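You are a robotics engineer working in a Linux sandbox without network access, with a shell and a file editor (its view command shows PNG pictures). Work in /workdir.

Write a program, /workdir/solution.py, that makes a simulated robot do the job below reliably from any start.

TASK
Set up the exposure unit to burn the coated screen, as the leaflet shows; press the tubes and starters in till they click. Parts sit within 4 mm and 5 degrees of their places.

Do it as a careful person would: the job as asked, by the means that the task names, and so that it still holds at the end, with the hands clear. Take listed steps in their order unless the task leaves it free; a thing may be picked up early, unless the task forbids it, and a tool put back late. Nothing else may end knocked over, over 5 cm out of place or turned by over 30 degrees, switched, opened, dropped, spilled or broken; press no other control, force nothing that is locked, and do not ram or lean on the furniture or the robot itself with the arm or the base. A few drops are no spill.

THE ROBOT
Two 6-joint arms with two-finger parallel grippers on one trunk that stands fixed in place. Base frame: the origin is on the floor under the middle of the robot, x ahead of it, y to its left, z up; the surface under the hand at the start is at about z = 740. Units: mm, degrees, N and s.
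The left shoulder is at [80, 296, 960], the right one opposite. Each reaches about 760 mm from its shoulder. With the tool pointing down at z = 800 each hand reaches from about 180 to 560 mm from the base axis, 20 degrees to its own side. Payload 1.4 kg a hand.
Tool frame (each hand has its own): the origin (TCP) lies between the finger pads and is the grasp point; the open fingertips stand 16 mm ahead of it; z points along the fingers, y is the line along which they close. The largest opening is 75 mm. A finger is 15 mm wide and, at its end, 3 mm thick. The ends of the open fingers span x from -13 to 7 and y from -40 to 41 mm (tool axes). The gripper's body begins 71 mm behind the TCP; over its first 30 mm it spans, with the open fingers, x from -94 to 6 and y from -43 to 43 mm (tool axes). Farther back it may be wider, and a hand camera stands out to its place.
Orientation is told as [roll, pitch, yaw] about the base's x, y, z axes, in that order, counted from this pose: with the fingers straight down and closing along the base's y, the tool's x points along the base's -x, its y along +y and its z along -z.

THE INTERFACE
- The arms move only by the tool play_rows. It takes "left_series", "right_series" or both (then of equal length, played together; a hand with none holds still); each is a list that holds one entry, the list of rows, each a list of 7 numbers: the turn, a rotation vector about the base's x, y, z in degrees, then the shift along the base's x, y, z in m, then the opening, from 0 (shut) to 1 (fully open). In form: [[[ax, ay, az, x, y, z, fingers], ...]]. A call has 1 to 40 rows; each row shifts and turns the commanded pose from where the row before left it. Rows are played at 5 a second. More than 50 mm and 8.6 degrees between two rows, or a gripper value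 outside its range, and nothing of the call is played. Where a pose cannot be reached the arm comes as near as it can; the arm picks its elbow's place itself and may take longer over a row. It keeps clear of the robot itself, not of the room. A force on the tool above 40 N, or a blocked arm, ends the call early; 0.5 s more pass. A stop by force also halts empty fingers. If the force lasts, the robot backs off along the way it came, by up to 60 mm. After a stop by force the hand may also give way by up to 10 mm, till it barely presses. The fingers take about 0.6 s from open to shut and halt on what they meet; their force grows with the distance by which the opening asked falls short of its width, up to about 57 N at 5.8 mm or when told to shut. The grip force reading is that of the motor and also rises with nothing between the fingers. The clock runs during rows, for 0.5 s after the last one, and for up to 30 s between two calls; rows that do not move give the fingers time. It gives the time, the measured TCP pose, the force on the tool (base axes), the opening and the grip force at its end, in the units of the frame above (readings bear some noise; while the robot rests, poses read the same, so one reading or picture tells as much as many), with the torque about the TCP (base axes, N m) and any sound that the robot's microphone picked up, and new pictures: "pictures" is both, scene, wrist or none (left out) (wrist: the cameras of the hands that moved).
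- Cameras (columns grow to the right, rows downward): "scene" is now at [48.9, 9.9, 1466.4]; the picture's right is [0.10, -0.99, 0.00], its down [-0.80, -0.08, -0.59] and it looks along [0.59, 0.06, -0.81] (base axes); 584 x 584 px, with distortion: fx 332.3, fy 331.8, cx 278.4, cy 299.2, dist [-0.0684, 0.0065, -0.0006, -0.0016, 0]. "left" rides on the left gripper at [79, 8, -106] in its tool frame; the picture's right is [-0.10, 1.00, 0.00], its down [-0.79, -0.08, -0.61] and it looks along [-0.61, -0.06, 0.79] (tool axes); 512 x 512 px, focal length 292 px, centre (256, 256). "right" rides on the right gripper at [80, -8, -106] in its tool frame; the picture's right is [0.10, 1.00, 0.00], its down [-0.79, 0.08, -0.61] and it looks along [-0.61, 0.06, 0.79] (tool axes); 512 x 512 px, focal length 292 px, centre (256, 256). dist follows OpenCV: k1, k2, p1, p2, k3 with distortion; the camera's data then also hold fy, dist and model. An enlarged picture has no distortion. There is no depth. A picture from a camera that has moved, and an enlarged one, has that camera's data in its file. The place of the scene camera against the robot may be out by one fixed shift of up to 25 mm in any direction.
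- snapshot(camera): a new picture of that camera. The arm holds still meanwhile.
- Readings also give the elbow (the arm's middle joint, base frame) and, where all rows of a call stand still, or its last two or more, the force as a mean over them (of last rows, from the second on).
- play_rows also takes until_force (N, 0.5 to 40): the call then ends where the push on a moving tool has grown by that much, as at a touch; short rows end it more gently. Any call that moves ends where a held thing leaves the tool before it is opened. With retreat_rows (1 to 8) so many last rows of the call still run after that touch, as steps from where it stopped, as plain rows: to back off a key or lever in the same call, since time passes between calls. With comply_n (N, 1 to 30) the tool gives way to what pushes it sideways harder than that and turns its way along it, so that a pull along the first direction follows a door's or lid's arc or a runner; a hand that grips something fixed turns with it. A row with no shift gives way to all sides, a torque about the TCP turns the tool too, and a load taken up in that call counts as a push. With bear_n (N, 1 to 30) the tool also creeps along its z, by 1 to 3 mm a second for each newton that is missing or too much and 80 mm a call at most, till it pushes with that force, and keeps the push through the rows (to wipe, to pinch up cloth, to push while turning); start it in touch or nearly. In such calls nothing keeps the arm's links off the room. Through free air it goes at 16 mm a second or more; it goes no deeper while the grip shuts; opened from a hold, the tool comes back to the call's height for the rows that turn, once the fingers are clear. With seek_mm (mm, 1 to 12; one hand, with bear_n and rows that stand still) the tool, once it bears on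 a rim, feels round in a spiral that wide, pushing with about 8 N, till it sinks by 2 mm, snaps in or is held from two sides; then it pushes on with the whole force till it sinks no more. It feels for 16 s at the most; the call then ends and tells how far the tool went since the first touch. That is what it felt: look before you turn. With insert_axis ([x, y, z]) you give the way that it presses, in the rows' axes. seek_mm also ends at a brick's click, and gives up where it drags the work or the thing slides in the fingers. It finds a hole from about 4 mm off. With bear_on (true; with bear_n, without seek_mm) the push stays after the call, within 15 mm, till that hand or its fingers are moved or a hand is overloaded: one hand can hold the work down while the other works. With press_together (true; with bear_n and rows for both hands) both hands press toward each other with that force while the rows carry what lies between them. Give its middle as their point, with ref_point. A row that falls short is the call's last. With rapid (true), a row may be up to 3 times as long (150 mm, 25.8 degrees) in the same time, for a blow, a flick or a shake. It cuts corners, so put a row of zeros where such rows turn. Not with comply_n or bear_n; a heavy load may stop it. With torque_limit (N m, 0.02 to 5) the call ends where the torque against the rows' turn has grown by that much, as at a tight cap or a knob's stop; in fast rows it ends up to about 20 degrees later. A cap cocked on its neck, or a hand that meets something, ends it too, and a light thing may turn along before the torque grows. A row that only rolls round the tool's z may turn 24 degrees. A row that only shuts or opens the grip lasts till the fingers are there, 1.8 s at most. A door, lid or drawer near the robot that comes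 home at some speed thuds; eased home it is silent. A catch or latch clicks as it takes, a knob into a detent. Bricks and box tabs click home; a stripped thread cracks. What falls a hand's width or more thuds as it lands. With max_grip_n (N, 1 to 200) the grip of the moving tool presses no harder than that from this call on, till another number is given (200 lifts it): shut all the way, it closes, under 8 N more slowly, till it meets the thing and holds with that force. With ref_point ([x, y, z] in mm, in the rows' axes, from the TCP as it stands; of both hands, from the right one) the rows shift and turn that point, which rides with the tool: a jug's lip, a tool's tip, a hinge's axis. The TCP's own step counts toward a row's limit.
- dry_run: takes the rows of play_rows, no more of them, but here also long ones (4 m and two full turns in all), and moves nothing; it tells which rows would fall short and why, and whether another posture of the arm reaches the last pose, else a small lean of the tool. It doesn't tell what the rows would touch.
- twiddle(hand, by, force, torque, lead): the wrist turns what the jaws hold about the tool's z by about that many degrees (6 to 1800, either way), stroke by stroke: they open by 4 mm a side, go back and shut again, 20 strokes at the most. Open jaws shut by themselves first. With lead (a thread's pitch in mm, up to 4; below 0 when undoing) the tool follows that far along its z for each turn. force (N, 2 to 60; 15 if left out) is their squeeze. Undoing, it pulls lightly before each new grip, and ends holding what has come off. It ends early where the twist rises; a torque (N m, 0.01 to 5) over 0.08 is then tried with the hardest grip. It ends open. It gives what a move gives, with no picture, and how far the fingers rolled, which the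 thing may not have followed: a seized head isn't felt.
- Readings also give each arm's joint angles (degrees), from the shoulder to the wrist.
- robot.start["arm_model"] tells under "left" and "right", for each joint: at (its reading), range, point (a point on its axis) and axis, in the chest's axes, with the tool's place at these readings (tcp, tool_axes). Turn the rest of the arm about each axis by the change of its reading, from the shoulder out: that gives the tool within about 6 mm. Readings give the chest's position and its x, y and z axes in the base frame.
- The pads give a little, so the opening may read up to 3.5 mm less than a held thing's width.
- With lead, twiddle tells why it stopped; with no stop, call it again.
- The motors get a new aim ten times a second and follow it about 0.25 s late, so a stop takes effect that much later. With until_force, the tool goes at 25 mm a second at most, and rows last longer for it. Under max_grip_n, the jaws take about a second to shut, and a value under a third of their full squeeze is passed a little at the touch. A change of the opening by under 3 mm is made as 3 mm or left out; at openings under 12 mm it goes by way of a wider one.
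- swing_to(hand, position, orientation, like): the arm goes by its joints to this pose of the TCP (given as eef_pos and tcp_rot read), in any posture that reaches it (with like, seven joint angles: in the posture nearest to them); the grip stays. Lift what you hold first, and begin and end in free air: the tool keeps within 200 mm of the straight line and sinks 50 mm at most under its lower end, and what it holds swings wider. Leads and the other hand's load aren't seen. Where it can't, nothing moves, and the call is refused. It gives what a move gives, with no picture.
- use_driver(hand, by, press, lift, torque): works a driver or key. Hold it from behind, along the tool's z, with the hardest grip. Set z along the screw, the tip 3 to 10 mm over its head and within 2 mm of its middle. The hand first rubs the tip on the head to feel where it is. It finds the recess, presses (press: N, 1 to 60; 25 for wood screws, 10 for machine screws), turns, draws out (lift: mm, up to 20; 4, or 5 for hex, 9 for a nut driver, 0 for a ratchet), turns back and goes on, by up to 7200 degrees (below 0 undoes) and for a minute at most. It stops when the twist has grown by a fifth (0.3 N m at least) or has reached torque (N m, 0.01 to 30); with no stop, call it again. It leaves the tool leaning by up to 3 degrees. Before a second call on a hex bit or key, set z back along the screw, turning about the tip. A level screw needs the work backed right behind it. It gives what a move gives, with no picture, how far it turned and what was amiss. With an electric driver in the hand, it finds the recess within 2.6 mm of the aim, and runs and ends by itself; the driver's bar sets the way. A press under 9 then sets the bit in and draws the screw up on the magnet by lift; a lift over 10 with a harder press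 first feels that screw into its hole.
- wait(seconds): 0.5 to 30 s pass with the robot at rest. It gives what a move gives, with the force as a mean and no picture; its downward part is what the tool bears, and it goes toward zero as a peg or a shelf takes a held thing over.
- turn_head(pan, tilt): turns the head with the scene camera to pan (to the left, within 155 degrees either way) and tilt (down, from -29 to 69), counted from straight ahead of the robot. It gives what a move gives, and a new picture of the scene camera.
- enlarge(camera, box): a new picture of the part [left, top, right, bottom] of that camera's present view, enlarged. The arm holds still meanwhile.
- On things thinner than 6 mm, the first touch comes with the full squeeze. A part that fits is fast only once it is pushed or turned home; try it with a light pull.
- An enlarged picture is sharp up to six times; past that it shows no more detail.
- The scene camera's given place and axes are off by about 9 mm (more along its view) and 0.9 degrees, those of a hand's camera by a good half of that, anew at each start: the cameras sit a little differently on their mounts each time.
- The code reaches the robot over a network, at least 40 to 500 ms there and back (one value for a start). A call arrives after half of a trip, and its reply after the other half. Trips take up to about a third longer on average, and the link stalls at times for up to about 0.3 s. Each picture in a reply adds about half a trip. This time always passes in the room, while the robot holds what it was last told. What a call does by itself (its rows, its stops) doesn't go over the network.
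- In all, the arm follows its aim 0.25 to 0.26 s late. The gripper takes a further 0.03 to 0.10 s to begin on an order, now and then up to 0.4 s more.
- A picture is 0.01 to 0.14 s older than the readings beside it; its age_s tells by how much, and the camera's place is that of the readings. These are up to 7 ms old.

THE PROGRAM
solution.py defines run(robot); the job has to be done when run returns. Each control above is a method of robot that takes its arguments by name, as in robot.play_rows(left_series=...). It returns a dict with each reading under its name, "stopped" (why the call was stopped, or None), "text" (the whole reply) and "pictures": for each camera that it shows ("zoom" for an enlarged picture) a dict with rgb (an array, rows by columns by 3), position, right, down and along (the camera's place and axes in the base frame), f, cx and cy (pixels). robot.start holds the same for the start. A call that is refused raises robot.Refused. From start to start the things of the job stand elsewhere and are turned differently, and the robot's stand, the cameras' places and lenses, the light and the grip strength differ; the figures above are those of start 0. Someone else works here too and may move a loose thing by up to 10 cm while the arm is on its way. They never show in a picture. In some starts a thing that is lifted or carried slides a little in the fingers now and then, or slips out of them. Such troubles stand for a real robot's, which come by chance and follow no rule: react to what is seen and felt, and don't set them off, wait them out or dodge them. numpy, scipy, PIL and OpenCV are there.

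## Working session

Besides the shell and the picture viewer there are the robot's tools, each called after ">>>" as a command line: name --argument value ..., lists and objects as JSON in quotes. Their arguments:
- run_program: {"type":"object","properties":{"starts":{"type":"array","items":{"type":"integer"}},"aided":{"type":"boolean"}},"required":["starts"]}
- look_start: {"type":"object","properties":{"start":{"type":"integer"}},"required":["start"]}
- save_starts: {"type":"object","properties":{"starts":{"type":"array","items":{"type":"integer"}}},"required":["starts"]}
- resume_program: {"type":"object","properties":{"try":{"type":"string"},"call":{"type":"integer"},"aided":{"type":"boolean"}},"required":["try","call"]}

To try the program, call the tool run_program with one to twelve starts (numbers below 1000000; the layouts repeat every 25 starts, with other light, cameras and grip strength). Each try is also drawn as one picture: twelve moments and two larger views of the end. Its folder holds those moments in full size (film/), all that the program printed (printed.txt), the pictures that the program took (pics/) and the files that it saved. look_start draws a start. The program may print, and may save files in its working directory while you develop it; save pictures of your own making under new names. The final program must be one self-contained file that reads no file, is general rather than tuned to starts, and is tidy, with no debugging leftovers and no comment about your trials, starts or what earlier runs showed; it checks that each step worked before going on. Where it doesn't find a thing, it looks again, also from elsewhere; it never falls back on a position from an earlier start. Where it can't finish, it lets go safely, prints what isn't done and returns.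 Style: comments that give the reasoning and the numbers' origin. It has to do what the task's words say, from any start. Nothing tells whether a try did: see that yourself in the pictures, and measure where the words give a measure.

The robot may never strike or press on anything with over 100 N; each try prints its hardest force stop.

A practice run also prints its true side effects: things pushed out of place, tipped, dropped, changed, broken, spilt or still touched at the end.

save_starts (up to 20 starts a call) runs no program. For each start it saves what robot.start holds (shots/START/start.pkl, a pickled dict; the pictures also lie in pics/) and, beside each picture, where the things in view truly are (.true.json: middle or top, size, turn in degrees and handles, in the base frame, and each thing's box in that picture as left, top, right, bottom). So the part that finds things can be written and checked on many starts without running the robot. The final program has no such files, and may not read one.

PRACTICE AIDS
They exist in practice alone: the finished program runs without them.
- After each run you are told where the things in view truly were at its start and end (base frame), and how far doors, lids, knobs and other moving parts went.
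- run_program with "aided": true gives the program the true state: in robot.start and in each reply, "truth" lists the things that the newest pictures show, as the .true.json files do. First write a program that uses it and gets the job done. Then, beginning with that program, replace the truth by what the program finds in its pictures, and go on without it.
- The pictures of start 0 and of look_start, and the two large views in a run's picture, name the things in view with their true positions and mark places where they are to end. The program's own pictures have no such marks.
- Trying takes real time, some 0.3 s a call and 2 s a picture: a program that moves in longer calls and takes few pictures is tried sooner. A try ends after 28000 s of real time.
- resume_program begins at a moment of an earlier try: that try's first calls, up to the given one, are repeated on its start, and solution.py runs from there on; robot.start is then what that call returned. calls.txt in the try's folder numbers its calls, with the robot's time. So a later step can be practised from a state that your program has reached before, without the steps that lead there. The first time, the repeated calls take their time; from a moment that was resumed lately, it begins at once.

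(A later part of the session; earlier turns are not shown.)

>>> run_program --starts '[61,62]'

```text
start 61: the program ran to its end; ended at 830 s after 411 calls; force stops 0; side effects: none; picture: runs/042_start61/film.png
truly, at the start (base frame, mm): exposure case middle [627.0, -7.0, 772.0], turned -180.0 degrees; glass plate middle [652.0, 316.0, 764.0], turned -90.0 degrees; film positive middle [650.0, -243.0, 755.0], turned -96.0 degrees; coated screen middle [453.0, 454.0, 759.0], turned -76.0 degrees; pressure pad middle [651.0, -419.0, 772.0], turned -127.0 degrees; steel weight middle [487.0, 327.0, 767.0], turned -177.0 degrees; steel weight middle [421.0, 200.0, 767.0], turned -97.0 degrees; lamp tube middle [436.0, -247.0, 761.0], turned -90.0 degrees; lamp starter middle [443.0, -399.0, 759.0], turned 75.0 degrees; lamp tube middle [485.0, -208.0, 760.0], turned -83.0 degrees; lamp starter middle [393.0, -438.0, 755.0], turned 168.0 degrees; lamp tube middle [532.0, -246.0, 761.0], turned -90.0 degrees; lamp starter middle [480.0, -358.0, 759.0], turned 90.0 degrees; lamp board middle [577.0, -311.0, 750.0], turned -90.0 degrees; glass board middle [577.0, 317.0, 744.0], turned -90.0 degrees
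truly, at the end (base frame, mm): exposure case middle [557.0, 33.0, 772.0], turned 163.0 degrees; glass plate middle [652.0, 316.0, 764.0], turned -90.0 degrees; film positive middle [649.0, -243.0, 755.0], turned -96.0 degrees; coated screen middle [453.0, 454.0, 759.0], turned -76.0 degrees; pressure pad middle [650.0, -419.0, 772.0], turned -127.0 degrees; steel weight middle [487.0, 327.0, 767.0], turned -177.0 degrees; steel weight middle [421.0, 200.0, 767.0], turned -97.0 degrees; lamp tube middle [435.0, -247.0, 761.0], turned -90.0 degrees; lamp starter middle [443.0, -399.0, 759.0], turned 75.0 degrees; lamp tube middle [485.0, -208.0, 760.0], turned -83.0 degrees; lamp starter middle [393.0, -438.0, 755.0], turned 164.0 degrees; lamp tube middle [501.0, 241.0, 757.0], turned -120.0 degrees; lamp starter middle [480.0, -358.0, 759.0], turned 90.0 degrees
Trying again: the right arm fell short
Trying again: the right arm fell short
Trying again: the right arm fell short
Trying again: the right arm fell short
Trying again: the right arm fell short
Trying again: the right arm fell short
Trying again: the right arm fell short
Trying again: the right arm fell short
Giving up: it went wrong too often
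Trying again: the right arm fell short
Trying again: the right arm fell short
Trying again: the right arm fell short
Trying again: the right arm fell short
Trying again: the right arm fell short
Trying again: the right arm fell short
Trying again: the right arm fell short
Trying again: the right arm fell short
Giving up: it went wrong too often
Not put in: tube, tube, tube, starter, starter, starter, glass, film, screen, pad, weight, weight

start 62: the program ran to its end; ended at 1163 s after 770 calls; force stops 0; side effects: none; picture: runs/042_start62/film.png
truly, at the start (base frame, mm): exposure case middle [583.0, 64.0, 772.0], turned 25.0 degrees; glass plate middle [729.0, 437.0, 764.0], turned -104.0 degrees; film positive middle [632.0, -171.0, 755.0], turned -159.0 degrees; coated screen middle [530.0, 483.0, 759.0], turned 95.0 degrees; pressure pad middle [755.0, -372.0, 771.0], turned -43.0 degrees; steel weight middle [500.0, 350.0, 767.0], turned -64.0 degrees; steel weight middle [416.0, 293.0, 767.0], turned 4.0 degrees; lamp tube middle [429.0, -220.0, 761.0], turned -90.0 degrees; lamp starter middle [614.0, -432.0, 759.0], turned 68.0 degrees; lamp tube middle [479.0, -259.0, 760.0], turned 84.0 degrees; lamp starter middle [413.0, -336.0, 759.0], turned 128.0 degrees; lamp tube middle [524.0, -431.0, 757.0], turned 75.0 degrees; lamp starter middle [457.0, -525.0, 750.0], turned -100.0 degrees; glass board middle [575.0, 417.0, 744.0], turned -94.0 degrees; lamp board middle [570.0, -285.0, 750.0], turned -90.0 degrees; folded teal t-shirt middle [605.0, -679.0, 792.0], turned -90.0 degrees
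truly, at the end (base frame, mm): exposure case middle [530.0, 73.0, 772.0], turned 38.0 degrees; glass plate middle [528.0, 74.0, 811.0], turned 38.0 degrees; film positive middle [520.0, 83.0, 806.0], turned 37.0 degrees; coated screen middle [528.0, 72.0, 811.0], turned 38.0 degrees; pressure pad middle [527.0, 73.0, 826.0], turned 38.0 degrees; steel weight middle [557.0, 95.0, 845.0], turned -41.0 degrees; steel weight middle [497.0, 51.0, 845.0], turned 56.0 degrees; lamp tube middle [538.0, 23.0, 768.0], turned -142.0 degrees; lamp starter middle [563.0, 157.0, 771.0], turned -139.0 degrees; lamp tube middle [510.0, 59.0, 768.0], turned -142.0 degrees; lamp tube middle [483.0, 94.0, 768.0], turned -143.0 degrees
Trying again: the fingers missed the tube
The exposure unit is set up.
```

```bash
cd /workdir && ls runs | tail -8 && ls runs/042_start61 && cat runs/042_start61/printed.txt | head -40 && tail -30 runs/042_start61/calls.txt | cut -c1-260
```

```text
038_start57
038_start58
038_start63
039_start36
040_start36
041_start36
042_start61
042_start62
calls.txt
film
film.png
pics
printed.txt
solution.py
Trying again: the right arm fell short
Trying again: the right arm fell short
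Trying again: the right arm fell short
Trying again: the right arm fell short
Trying again: the right arm fell short
Trying again: the right arm fell short
Trying again: the right arm fell short
Trying again: the right arm fell short
Giving up: it went wrong too often
Trying again: the right arm fell short
Trying again: the right arm fell short
Trying again: the right arm fell short
Trying again: the right arm fell short
Trying again: the right arm fell short
Trying again: the right arm fell short
Trying again: the right arm fell short
Trying again: the right arm fell short
Giving up: it went wrong too often
Not put in: tube, tube, tube, starter, starter, starter, glass, film, screen, pad, weight, weight
382 785.8 s play_rows
383 786.9 s play_rows
384 787.9 s play_rows
385 794.6 s play_rows
386 795.5 s play_rows
387 796.5 s play_rows
388 797.7 s play_rows
389 798.6 s play_rows
390 799.7 s play_rows
391 801.2 s play_rows
392 802.2 s play_rows
393 803.3 s play_rows
394 803.5 s enlarge
395 812.6 s play_rows
396 815.7 s play_rows
397 816.9 s play_rows
398 817.9 s play_rows
399 818.8 s play_rows
400 819.7 s play_rows
401 820.6 s play_rows
402 821.6 s play_rows
403 822.5 s play_rows
404 823.5 s play_rows
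405 824.4 s play_rows
406 825.3 s play_rows
407 826.2 s play_rows
408 827.2 s play_rows
409 828.1 s play_rows
410 829.0 s play_rows
411 830.0 s play_rows
```

```bash
cd /workdir && cat src/60_robot.py
```

```text
# ------------------------------------------------------------------------------------------------
# The robot. Its readings and its cameras' places are off by millimetres and degrees, so one Kalman
# filter holds these errors together with the poses of all things, and every picture corrects both.
# ------------------------------------------------------------------------------------------------

class Belief:
    def __init__(self):
        self.x, self.P = np.zeros(0), np.zeros((0, 0))

    def add(self, cov):
        """New unknowns; gives their slots in the state."""
        self.x, self.P = np.r_[self.x, np.zeros(len(cov))], block_diag(self.P, cov)
        return np.arange(len(self.x) - len(cov), len(self.x))

    def fade(self, slots, keep, cov):
        """Keep that share of some unknowns and add fresh doubt to them."""
        self.x[slots] *= keep
        self.P[slots] *= keep
        self.P[:, slots] *= keep
        self.P[np.ix_(slots, slots)] += cov

    def expect(self, measure):
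        """The pose that measure(state) should have, and its slopes along all unknowns."""
        poses = measure(self.x + .01 * np.eye(len(self.x) + 1, len(self.x), -1))
        return poses[0], gap(poses[1:], poses[0]).T / .01

    def surprise(self, slopes, noise, info, pull):
        """The square of how many standard deviations a measured pose would move what is expected."""
        cov = slopes @ self.P @ slopes.T + noise
        weights = np.linalg.solve(np.eye(6) + info @ cov, pull)
        return weights @ cov @ weights

    def learn(self, slopes, noise, info, pull):
        """Take in a measured pose that comes as normal equations, which may be singular."""
        gain = self.P @ slopes.T @ inv(np.eye(6) + info @ (slopes @ self.P @ slopes.T + noise))
        self.x = self.x + gain @ pull
        self.P = self.P - gain @ info @ slopes @ self.P
        self.P = (self.P + self.P.T) / 2


class Thing:
    """Something that lies on the table, or rides on a carrier: an arm or another thing."""

    def __init__(self, belief, kind):
        self.belief, self.kind, self.model, self.slots = belief, kind, kind.model, belief.add(np.eye(6))
        self.carrier, self.base, self.lost, self.lifted, self.clicked = None, None, True, False, False
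        self.tried = []  # the grips that have been tried since a move of it last went well

    def put(self, T, cov, carrier=None):
        frame = carrier.pose() if carrier else np.eye(4)
        self.carrier, self.base, self.lost = carrier, inv(frame) @ T, False
        self.belief.fade(self.slots, 0, np.zeros((6, 6)))
        self.doubt(cov)

    def known(self):
        return not self.lost and (not isinstance(self.carrier, Thing) or self.carrier.known())

    def imagined(self, T):
        """A stand-in that lies at T, for planning ahead."""
        twin = copy.copy(self)
        twin.carrier, twin.base = None, nudge(T, -self.belief.x[self.slots])
        return twin

    def doubt(self, cov):
        cov = self.unspun(cov)
        self.belief.fade(self.slots, 1, turned(cov, self.carrier.pose()[:3, :3].T) if self.carrier else cov)

    def unspun(self, cov):
        """A covariance without the spin of a round thing, which no picture can tell."""
        axis = self.pose()[:3, 2] * self.kind.round
        keep = block_diag(np.eye(3), np.eye(3) - np.outer(axis, axis))
        return keep @ cov @ keep

    def freedom(self):
        """How it may have moved unnoticed: pushed over the table, slid in the fingers, or within its seat."""
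        if self.carrier is None:
            return spread(10, 10, 3, 3, 3, 8) if self.kind in PARTS else spread(10, 10, 0, 0, 0, 4)
        return self.unspun(spread(4, 4, 4, 7, 7, 7)) if isinstance(self.carrier, Arm) else spread(1, 1, .1, .1, .1, .7)

    def pose(self, x=None):
        x = self.belief.x if x is None else x
        local = nudge(self.base, x[..., self.slots])
        return self.carrier.pose(x) @ local if self.carrier else local


class Eye:
    """A camera. correction(state) carries its given pose into its true one."""

    def __init__(self, robot, belief, name):
        self.robot, self.belief, self.name = robot, belief, name
        self.lens = robot.start['pictures'][name]

    def camera(self, view=None):
        """Its true pose, or that of a view made of what it sees now."""
        return self.correction(self.belief.x) @ (view or self).given

    def picture(self, points, margin=0.):
        """A view that is enlarged, up to four times, on the points and so many mm around them."""
        lens, size = self.lens, len(self.lens['rgb'])
        seen = apply(inv(self.camera()), points)
        depth = np.maximum(seen[:, 2:], 30)
        flat = np.clip(seen[:, :2] / depth, -1.2, 1.2)
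        k1, k2 = lens.get('dist', (0, 0))[:2]
        squared = (flat ** 2).sum(1, keepdims=True)
        pixels = (lens['cx'], lens['cy']) + lens['f'] * flat * (1 + k1 * squared + k2 * squared ** 2)
        low, high = (pixels - margin * lens['f'] / depth).min(0), (pixels + margin * lens['f'] / depth).max(0)
        low, high = np.clip([low, high], 0, size)
        least = max(size / 8, 56 * lens['f'] / depth.mean())  # no pixel finer than the models are true, 0.2 mm
        half = min(max((high - low).max() / 2, least), size / 2)
        if half > .45 * size:
            return View(self.robot.snapshot(camera=self.name)['pictures'][self.name])
        middle = np.clip((low + high) / 2, half, size - half)
        box = np.r_[middle - half, middle + half].tolist()
        return View(self.robot.enlarge(camera=self.name, box=box)['pictures']['zoom'])


class Head(Eye):
    def __init__(self, robot, belief):
        super().__init__(robot, belief, 'scene')
        self.given = View(self.lens).given
        self.offset = belief.add(spread(12, 12, 12))  # the one fixed shift of up to 25 mm
        self.mount = belief.add(spread(5, 5, 8, .6, .6, .6))

    def correction(self, x):
        mount = nudge(np.eye(4), x[..., self.mount])
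        return pose(p=x[..., self.offset]) @ self.given @ mount @ inv(self.given)

    def face(self, pan, tilt):
        view = View(self.robot.turn_head(pan=float(pan), tilt=float(tilt))['pictures']['scene'])
        self.given = view.given
        return view


class Arm(Eye):
    """An arm with its gripper and camera. It is told true poses, and works out what to command.

    The readings are off mainly by a fixed angle in each joint, the most in the wrist, in such a
    way that the TCP is about right in the middle of the arm's own half of the table. What that
    leaves unexplained is the play: about 1 mm and 0.3 degrees that change as the arm moves on.
    """
    PLAY = spread(1.2, 1.2, 1.2, .35, .35, .35)
    STIFFNESS = np.array([80, 80, 80, 10, 10, 10])  # N m per radian: force readings over the joints' lag

    def __init__(self, robot, belief, name):
        super().__init__(robot, belief, name)
        self.side = 1 if name == 'left' else -1
        self.middle = inverse(self.side, shift(420, 250 * self.side, 800) @ DOWN)[0]
        self.zeros = belief.add(spread(1, 1, 1.3, 2.7, 1.7, 2.4))
        self.offset = belief.add(spread(4, 4, 4))
        self.mount = belief.add(spread(3.5, 3.5, 5, .35, .35, .35))
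        self.play = belief.add(self.PLAY)
        self.reading = self.command = self.read(robot.start)
        self.seat = inv(self.reading) @ View(self.lens).given  # of the camera on the tool
        self.lag = np.zeros(6)  # of the joints behind their command, in free air
        self.adrift = False  # whether the robot has changed the command, which is then known only roughly
        self.opening, self.held = 75., None
        self.note(robot.start)

    def read(self, reply):
        R = Rotation.from_euler('xyz', reply[self.name + '_tcp_rot'], degrees=True).as_matrix()
        return pose(R @ DOWN[:3, :3], reply[self.name + '_eef_pos'])

    def note(self, reply):
        """Take over the readings of a reply; the play is new after some 150 mm or 40 degrees."""
        before, self.reading = self.reading, self.read(reply)
        step = gap(self.reading, before)
        keep = np.exp(-(1 + norm(step[:3])) / 150 - norm(step[3:]) / 40)
        self.belief.fade(self.play, keep, (1 - keep ** 2) * self.PLAY)
        self.angles, self.given = inverse(self.side, self.reading)[0], self.reading @ self.seat
        self.width, self.force = reply[self.name + '_width'], np.array(reply[self.name + '_force'])
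        if self.held and self.held.kind.clicks and 'snap' in reply['text'].partition('heard:')[2]:
            self.held.clicked = True

    def drift(self, x):
        """The shift that goes with the joints' errors."""
        erring = forward(self.side, self.middle + x[..., self.zeros])
        return x[..., self.offset] + x[..., self.play[:3]] + forward(self.side, self.middle)[:3, 3] - erring[..., :3, 3]

    def pose(self, x=None, angles=None):
        """The tool's true pose, now or at other readings of the joints."""
        x = self.belief.x if x is None else x
        T = forward(self.side, (self.angles if angles is None else angles) + x[..., self.zeros])
        return nudge(T, np.concatenate([self.drift(x), x[..., self.play[3:]]], -1))

    def angles_for(self, T):
        """What the joints read when the tool truly is at T, and the reach to spare there."""
        x = self.belief.x
        angles, spare = inverse(self.side, nudge(T, -np.r_[self.drift(x), x[self.play[3:]]]))
        return angles - x[self.zeros], spare

    def correction(self, x):
        return self.pose(x) @ self.seat @ nudge(np.eye(4), x[..., self.mount]) @ inv(self.given)

    def send(self, commands, speed=45, rest=0, **options):
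        """Move the command through these poses, so many mm a row, and stay for some rows."""
        rows = []
        for command in commands:
            step, self.command = gap(command, self.command), command
            count = int(stride(step) / speed) + 1
            rows += [np.r_[step[3:] / count, step[:3] / count / 1000, self.opening / 75].tolist()] * count
        rows += [[0.] * 6 + [self.opening / 75]] * rest
        for i in range(0, len(rows), 40):
            reply = self.robot.play_rows(**{self.name + '_series': [rows[i:i + 40]]}, **options)
            self.note(reply)
            short = commands and 'out of reach' in reply['text']
            if reply['stopped'] or short:  # a stop sets the command to what is read just then, which a load shifts by 20 mm
                self.command, self.adrift = self.reading, True
            if self.held and self.width < 3:
                self.held.lost, self.held = True, None
                raise Trouble(f'something has slipped out of the {self.name} hand')
            if reply['stopped'] or short:
                raise Blocked(f'the {self.name} arm ' + ('was stopped' if reply['stopped'] else 'fell short'))

    def aim(self, angles):
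        """The command for these readings of the joints; it leads by what they lagged before."""
        return forward(self.side, np.clip(angles + self.lag, LOWEST + 1, HIGHEST - 1))

    def levers(self, angles, point=(0, 0, 0)):
        """How a point on the tool shifts with each joint, in m per radian."""
        places = apply(forward(self.side, angles + .01 * np.eye(7, 6, -1)), [point])[:, 0]
        return (places[1:] - places[0]) / np.radians(10)

    def follow(self, angles, speed=45, free=True):
        """Go through these readings of the joints. Where that ends in free air, the lag is measured anew."""
        self.send(list(self.aim(angles)), speed)
        if not free:
            return
        if np.abs(self.levers(self.angles) @ self.force).max() > 7:  # friction and the heaviest part read as 4.5 N m
            raise Blocked(f'the {self.name} arm is held up')
        if self.adrift:  # the arm itself shows best where its command is
            self.send([], rest=1)
            self.command, self.adrift = self.aim(self.angles), False
            self.send([self.aim(angles[-1])], speed)
        self.lag = inverse(self.side, self.command)[0] - self.angles

    def move(self, T, speed=20, free=True):
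        self.follow([self.angles_for(T)[0]], speed, free)

    def bearing(self, T, force, point=(0, 0, 0)):
        """The command to bear straight down at T: each soft joint is to go on by the angle that gives its torque."""
        angles = self.angles_for(T)[0]
        return self.aim(angles - np.degrees(self.levers(angles, point)[:, 2] * force / self.STIFFNESS))

    def push(self, T, force):
        """Bear down at T, in single rapid rows; this may end as Blocked.

        The command leads by 4 to 10 mm for each newton. The robot takes three rows without headway,
        or a lead of 120 mm, for a blocked arm; it then eases off, but has pressed for half a second.
        """
        lead = stride(gap(self.bearing(T, 20), self.bearing(T, 0))) / 20
        if force * lead > 105:
            self.send([self.bearing(T, 105 / lead)], 149, rapid=True)
        self.send([self.bearing(T, min(force, 245 / lead))], 149, rapid=True)

    def open(self, width):
        """The fingers need 0.6 s for their whole way and may start 0.5 s late."""
        if abs(min(width, 75) - self.opening) >= 3:
            self.opening = float(min(width, 75))
            self.send([], rest=3)

    def shut(self, squeeze):
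        self.opening = 0.
        self.send([], rest=6, max_grip_n=squeeze)


class Trouble(Exception):
    """A step has gone wrong in a way that a fresh look and another try may mend."""


class Blocked(Trouble):
    """An arm has met something that does not give way."""
```

```bash
cd /workdir && cat src/90_job.py
```

```text
# ------------------------------------------------------------------------------------------------
# The job.
# ------------------------------------------------------------------------------------------------

class Job:
    def __init__(self, robot):
        self.world = World(robot)
        self.pan = robot.start['head pan, tilt'][0]  # the head starts out facing the work
        self.troubles = Trouble, robot.Refused, np.linalg.LinAlgError
        self.seated = []  # the things that are in place, in the order of the steps
        self.chosen = None  # the thing that is on its way there
        self.drags = 0
        self.leg = None  # from the moment a hand sets out for a thing until it has let go again

    def park(self, *arms):
        """Raise arms out of the scene camera's view and of each other's way."""
        for arm in arms:
            angles = np.array([20. * arm.side, -15, -20, -10, 0, 0])
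            if np.abs(angles - arm.angles).max() > 10:
                travel(self.world, arm, angles)

    def go(self, arm, T):
        self.park(*(other for other in self.world.arms if other is not arm))
        travel(self.world, arm, arm.angles_for(T)[0])

    def watch(self, arms, thing, *more):
        """Look at a thing from close by, and then from another side; tells each time whether it was seen."""
        middle = apply(thing.pose(), [thing.model.middle])[0]
        for arm, T in outlooks(self.world, arms, middle, 60 + thing.model.radius / 2):
            arm.open(75)
            self.go(arm, T)
            yield self.world.look(arm, *more, thing)[-1]

    def inspect(self, thing):
        thing.lost = thing.lost or not any(self.watch(self.world.arms, thing))

    def review(self):
        """A part that jams may lift or shift what lies under it. Such steps count as undone."""
        while self.seated and not self.seated[-1].clicked and not any(self.watch(self.world.arms, self.seated[-1])):
            top = self.seated.pop()
            top.carrier, top.lost = None, True

    def overviews(self):
        """Overhead views: by the head at three angles, and then by the hands over the case and all the table."""
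        world = self.world
        for pan, tilt in ((0, 58), (18, 64), (-18, 52)):
            self.park(*world.arms)
            yield world.head, world.overview(self.pan + pan, tilt)
        if not world.boards[0].lost:
            spots = [(world.case.pose()[:2, 3], 2)]
            spots += [((world.edge + x, y), 1) for x in (330, 130) for y in (0, -250, 250, -450, 450)]
            for spot, sides in spots:
                for arm, T in outlooks(world, world.arms, (*spot, TABLE), 190)[:sides]:
                    arm.open(75)
                    self.go(arm, T)
                    region = np.repeat(spot, 2) + (-170, 170, -170, 170)
                    yield arm, overhead([arm.picture(block(*region, TABLE, TABLE + 1))], arm.camera(), region)

    def search(self):
        """Find all that is lost, and make sure of each find from close by."""
        world, views = self.world, self.overviews()
        while (lost := world.lost()) and (view := next(views, None)):
            world.survey(*view)
            if world.case in lost and not world.case.lost:  # it is large and crisp, and so shows the arms' errors best
                world.case.lost = not any([seen for arm in world.arms for seen in self.watch([arm], world.case)])
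            for thing in sorted(set(lost) & set(world.things(world.case)), key=lambda thing: -thing.pose()[1, 3]):
                self.inspect(thing)
        if world.case.lost:
            raise Trouble('the case cannot be found')

    def grip(self, leg):
        """Close the fingers on a thing. Gives False if it no longer lies as the leg was planned for."""
        world, arm, thing, planned = self.world, leg.arm, leg.thing, leg.thing.pose()
        self.leg = leg
        arm.open(leg.opening)
        self.go(arm, backed(planned @ leg.approach, HOVER))
        for distances in ((22,), (12, 5, 0)):
            if not world.look(arm, thing)[0]:
                raise Trouble(f'the {thing.kind.name} is not where it was')
            if displacement(thing.kind, thing.pose(), planned) > 5:
                self.let_go()
                return False
            for distance in distances:  # short steps, each of which makes up for the last one's miss
                arm.move(backed(thing.pose() @ leg.approach, distance))
        for _ in range(2):  # friction may hold the hand up, and at their very tips the fingers have no hold
            if gap(arm.pose(), thing.pose() @ leg.approach)[2] > 1:
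                arm.move(thing.pose() @ leg.approach)
        arm.shut(thing.kind.squeeze)
        if not -4.5 < arm.width - leg.width < 2:
            raise Trouble(f'the fingers missed the {thing.kind.name}')
        return True

    def lift(self):
        leg, arm, thing = self.leg, self.leg.arm, self.leg.thing
        leg.origin, leg.unladen = (arm.pose(), apply(thing.pose(), thing.model.corners)[:, 2].min()), arm.lag
        thing.put(thing.pose() @ leg.approach @ inv(leg.hold), spread(1.5, 1.5, 1.5, 2, 2, 2), arm)
        arm.held, thing.lifted = thing, True
        for height in (LIFT, LIFT + 10):  # the first move shows how far the arm sags under the load
            arm.move(shift(z=height) @ leg.origin[0])
        if leg.delicate:
            self.world.look(arm, thing)

    def let_go(self, T=None):
        """Open the fingers and draw back. A held thing is left at T."""
        arm, opening = self.leg.arm, self.leg.opening
        if arm.held:
            arm.held.put(T, spread(2, 2, 2, 2, 2, 2))
        arm.held, start = None, arm.pose()
        arm.open(opening)
        self.leg = None
        for distance in (20, HOVER):
            arm.move(backed(start, distance), free=distance > 20)

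    def lower(self, support):
        """Bring the held thing down on its target, which may be a seat on a support."""
        world, leg, arm, thing, kind = self.world, self.leg, self.leg.arm, self.leg.thing, self.leg.thing.kind
        supports, entry = ([*dict.fromkeys((world.case, support))], kind.entry) if support else ([], 0)
        local = inv(support.pose()) @ leg.target if support else None

        def target(height=0):
            return shift(z=height) @ (support.pose() @ local if support else leg.target)

        def goal(height):
            return target(height) @ inv(thing.pose()) @ arm.pose()

        self.go(arm, goal(entry + LIFT))
        for _ in range(3):
            seen = world.look(arm, *supports, thing)[:-1] if leg.delicate else []
            arm.move(goal(entry + 13))
            if support and not any(seen + world.look(arm, *supports, thing)[:-1]):
                raise Trouble(f'the place for the {kind.name} cannot be seen')
            points, room = hand_points(round(arm.width))
            if clearance(apply(goal(0), points), room, world.bodies(thing)) < -3 or strain(arm, goal(0)) == np.inf:
                raise Trouble(f'the {kind.name} has slid too far in the fingers')
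            # Friction holds the arm back by some 3 mm either way, so it is lined up on the way down only.
            for height in entry + np.array([9, 5.5, 2.5]):
                arm.move(goal(height))
                if displacement(kind, thing.pose(), target(), (1, 1, 0)) < 1.3:
                    break
            for height in np.linspace(entry, -3, int(entry / 5) + 2):
                arm.move(goal(height), 10, free=False)
                if gap(arm.pose(), goal(height))[2] > 7:
                    break
            if support:
                self.feel(goal(0))
            if not support or self.press(goal(0)):
                arm.lag = leg.unladen  # else the arm would spring away as it opens
                arm.move(shift(z=-1) @ arm.pose(), 10, free=False)
                return self.let_go(target())
            arm.move(goal(entry + LIFT))
        raise Trouble(f'the {kind.name} does not go in')

    def feel(self, T):
        """While the hand is held up above T, bear lightly on the thing and rub in widening circles, turning to and fro.

        The soft arm slides only what rubs very little, and friction takes up 3 mm of each circle.
        They end on opposite sides, so what the ends miss on average is how far the hand has crept.
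        """
        arm, thing, lead = self.leg.arm, self.leg.thing, np.zeros(6)
        middle = apply(inv(arm.pose()) @ thing.pose(), [thing.model.middle])[0]
        circle = [np.array([np.cos(a), np.sin(a), 0, 0, 0, .5 * (not thing.kind.round)]) for a in np.radians(range(0, 360, 45))]
        for radius in (2, -2, 4, -4, 5, -5, 6, -6, 8, -8):
            miss = gap(T, arm.pose())
            if -miss[2] < thing.kind.home - 1 or thing.clicked:
                break
            lead += .4 * miss * LEVEL_STEP
            force = 1.3 if -miss[2] > thing.kind.entry - 3 else 2.5
            arm.send([arm.bearing(nudge(shift(z=-miss[2]) @ T, lead + radius * point), force, middle) for point in circle], 20)

    def press(self, T):
        """Tell whether the held thing is home; one that clicks is pressed harder and harder until it does."""
        arm, thing = self.leg.arm, self.leg.thing
        if not thing.kind.clicks:
            miss = gap(T, arm.pose())
            return -miss[2] < thing.kind.home and norm(miss[:2]) < 6
        for force in (6, 9, 12, 16, 20, 24, 28, 32, 36):  # the robot would stop at 40 N
            if thing.clicked or force > 6 and gap(arm.pose(), T)[2] > 4:
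                break
            with contextlib.suppress(Blocked):
                arm.push(T, force)
        with contextlib.suppress(Blocked):
            arm.push(T, 0)
        return thing.clicked

    def carry(self, leg, support):
        """Make one leg. Tells whether the thing has been heard or seen to be in its seat on the support."""
        world, arm, thing = self.world, leg.arm, leg.thing
        local = inv(support.pose()) @ leg.target
        if not self.grip(leg):
            return False
        self.lift()
        self.lower(support if leg.last else None)
        if not leg.last:
            if not world.look(arm, thing)[0]:
                self.inspect(thing)
            return False
        if thing.clicked:
            return True
        supports, seen = [*dict.fromkeys((world.case, support))], False
        for sight in itertools.chain([world.look(arm, *supports, thing)[-1]], self.watch(world.arms, thing, *supports)):
            seen |= sight
            if sight and displacement(thing.kind, thing.pose(), support.pose() @ local) < 4:
                return True
        thing.lost = not seen
        raise Trouble(f'the {thing.kind.name} does not lie in its place')

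    def drag(self, leg):
        """Slide the case by its wall. Each short step leans harder by what the last one fell short."""
        arm, case = leg.arm, leg.thing
        if self.grip(leg):
            start, before, lead = arm.pose(), case.pose(), np.zeros(6)
            way = gap(leg.target @ inv(before) @ start, start) * LEVEL_STEP
            for part in np.minimum(1, np.arange(1, stride(way) / 8 + 4) * 8 / stride(way)):
                arm.move(nudge(start, part * way + lead), 8, free=False)
                lead += part * way - gap(arm.pose(), start) * LEVEL_STEP
            arm.move(arm.pose(), 8, free=False)
            case.put(nudge(before, gap(arm.pose() @ inv(start) @ before, before) * LEVEL_STEP), spread(8, 8, .1, .05, .05, 5))
            self.let_go()
            self.inspect(case)

    def rake(self, thing):
        """Draw a thing nearer that no grip can bring to its place."""
        found = plan_rake(self.world, thing)
        if not found:
            raise Trouble(f'the {thing.kind.name} cannot be brought to its place')
        arm, hook, way = found
        arm.open(0)
        self.go(arm, shift(z=40) @ thing.pose() @ hook)
        for heights in ((20,), (12, 5, 0)):
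            if not self.world.look(arm, thing)[0]:
                self.inspect(thing)
                raise Trouble(f'the {thing.kind.name} is not where it was')
            for height in heights:
                arm.move(shift(z=height) @ thing.pose() @ hook)
        arm.move(way @ thing.pose() @ hook, 8, free=False)
        arm.move(shift(z=40) @ way @ thing.pose() @ hook)
        thing.put(way @ thing.pose(), spread(10, 10, 1, 1, 1, 12))
        self.inspect(thing)

    def empty_hand(self):
        """End a leg that went wrong. What is still loose in the fingers goes back to where it was taken from."""
        arm, thing = self.leg.arm, self.leg.thing
        arm.send([arm.aim(arm.angles)], rest=3)
        if arm.held and not thing.clicked and self.leg.returns < 2:
            self.leg.returns += 1
            T, ground = self.leg.origin
            lowest = apply(T @ inv(arm.pose()) @ thing.pose(), thing.model.corners)[:, 2].min()
            T = shift(z=max(ground - lowest, 0)) @ T
            arm.move(shift(z=thing.kind.entry + LIFT) @ arm.pose(), free=False)
            self.go(arm, shift(z=LIFT) @ T)
            for height in (10, 4, -2):
                arm.move(shift(z=height) @ T, free=height > 5)
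        self.let_go(thing.pose())

    def attempt(self, action, *arguments):
        """Repeat an action until it is done, setting things right after each trouble."""
        failures, suspects = 0, []
        for _ in range(20):
            try:
                if self.leg:
                    suspects = [self.leg.thing, self.world.case]
                    self.empty_hand()
                while suspects:
                    self.inspect(suspects.pop())
                    if not suspects:
                        self.review()
                if action(*arguments, failures):
                    return
            except self.troubles as trouble:
                print('Trying again:', trouble)
                failures += 1
                if failures == 8:
                    break
        raise Trouble('it went wrong too often')

    def prepare(self, failures):
        """Find everything, and bring the case within easy reach."""
        self.search()
        leg = plan_drag(self.world) if failures < 3 and self.drags < 3 else None
        if leg:
            self.drags += 1
            self.drag(leg)
        return not leg

    def advance(self, failures):
        """Make one more leg toward the next step; tells whether that has completed it."""
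        world, (kind, below, local) = self.world, STEPS[len(self.seated)]
        support = next(thing for thing in (world.case, *self.seated) if thing.kind is below)
        if not (self.chosen and self.chosen.clicked):
            self.search()
            if any(thing.lifted for thing in world.lost()):  # it may lie just where the next one is to go
                raise Trouble(f'the {kind.name} that was in the hand cannot be found')
            things = [thing for thing in world.things(*self.seated) if thing.kind is kind]
            if not things:
                raise Trouble(f'no {kind.name} can be found')
            legs = []
            for group in ([thing for thing in things if thing.lifted], things):  # first what may lie in the others' way
                legs = legs or [leg for thing in group if (leg := plan(world, thing, support.pose() @ local))]
            if not legs:
                self.rake(things[failures % len(things)])
                return False
            leg = min(legs, key=lambda leg: leg.cost)
            self.chosen = leg.thing
            leg.thing.tried.append(leg.grip)
            seated = self.carry(leg, support)
            leg.thing.tried.clear()
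            if not seated:
                return False
        self.chosen.put(support.pose() @ local, spread(1, 1, .2, .2, .2, .6), support)
        self.seated.append(self.chosen)
        self.chosen = None
        return True

    def work(self):
        for arm in self.world.arms:
            self.world.calibrate_camera(arm)
        self.attempt(self.prepare)
        while len(self.seated) < len(STEPS):
            self.attempt(self.advance)

    def rest(self, failures):
        self.park(*self.world.arms)
        return True


def run(robot):
    job = Job(robot)
    for action in (job.work, lambda: job.attempt(job.rest)):
        try:
            action()
        except job.troubles as trouble:
            print('Giving up:', trouble)
    left = [kind.name for kind, _, _ in STEPS[len(job.seated):]]
    print('Not put in: ' + ', '.join(left) if left else 'The exposure unit is set up.')
```

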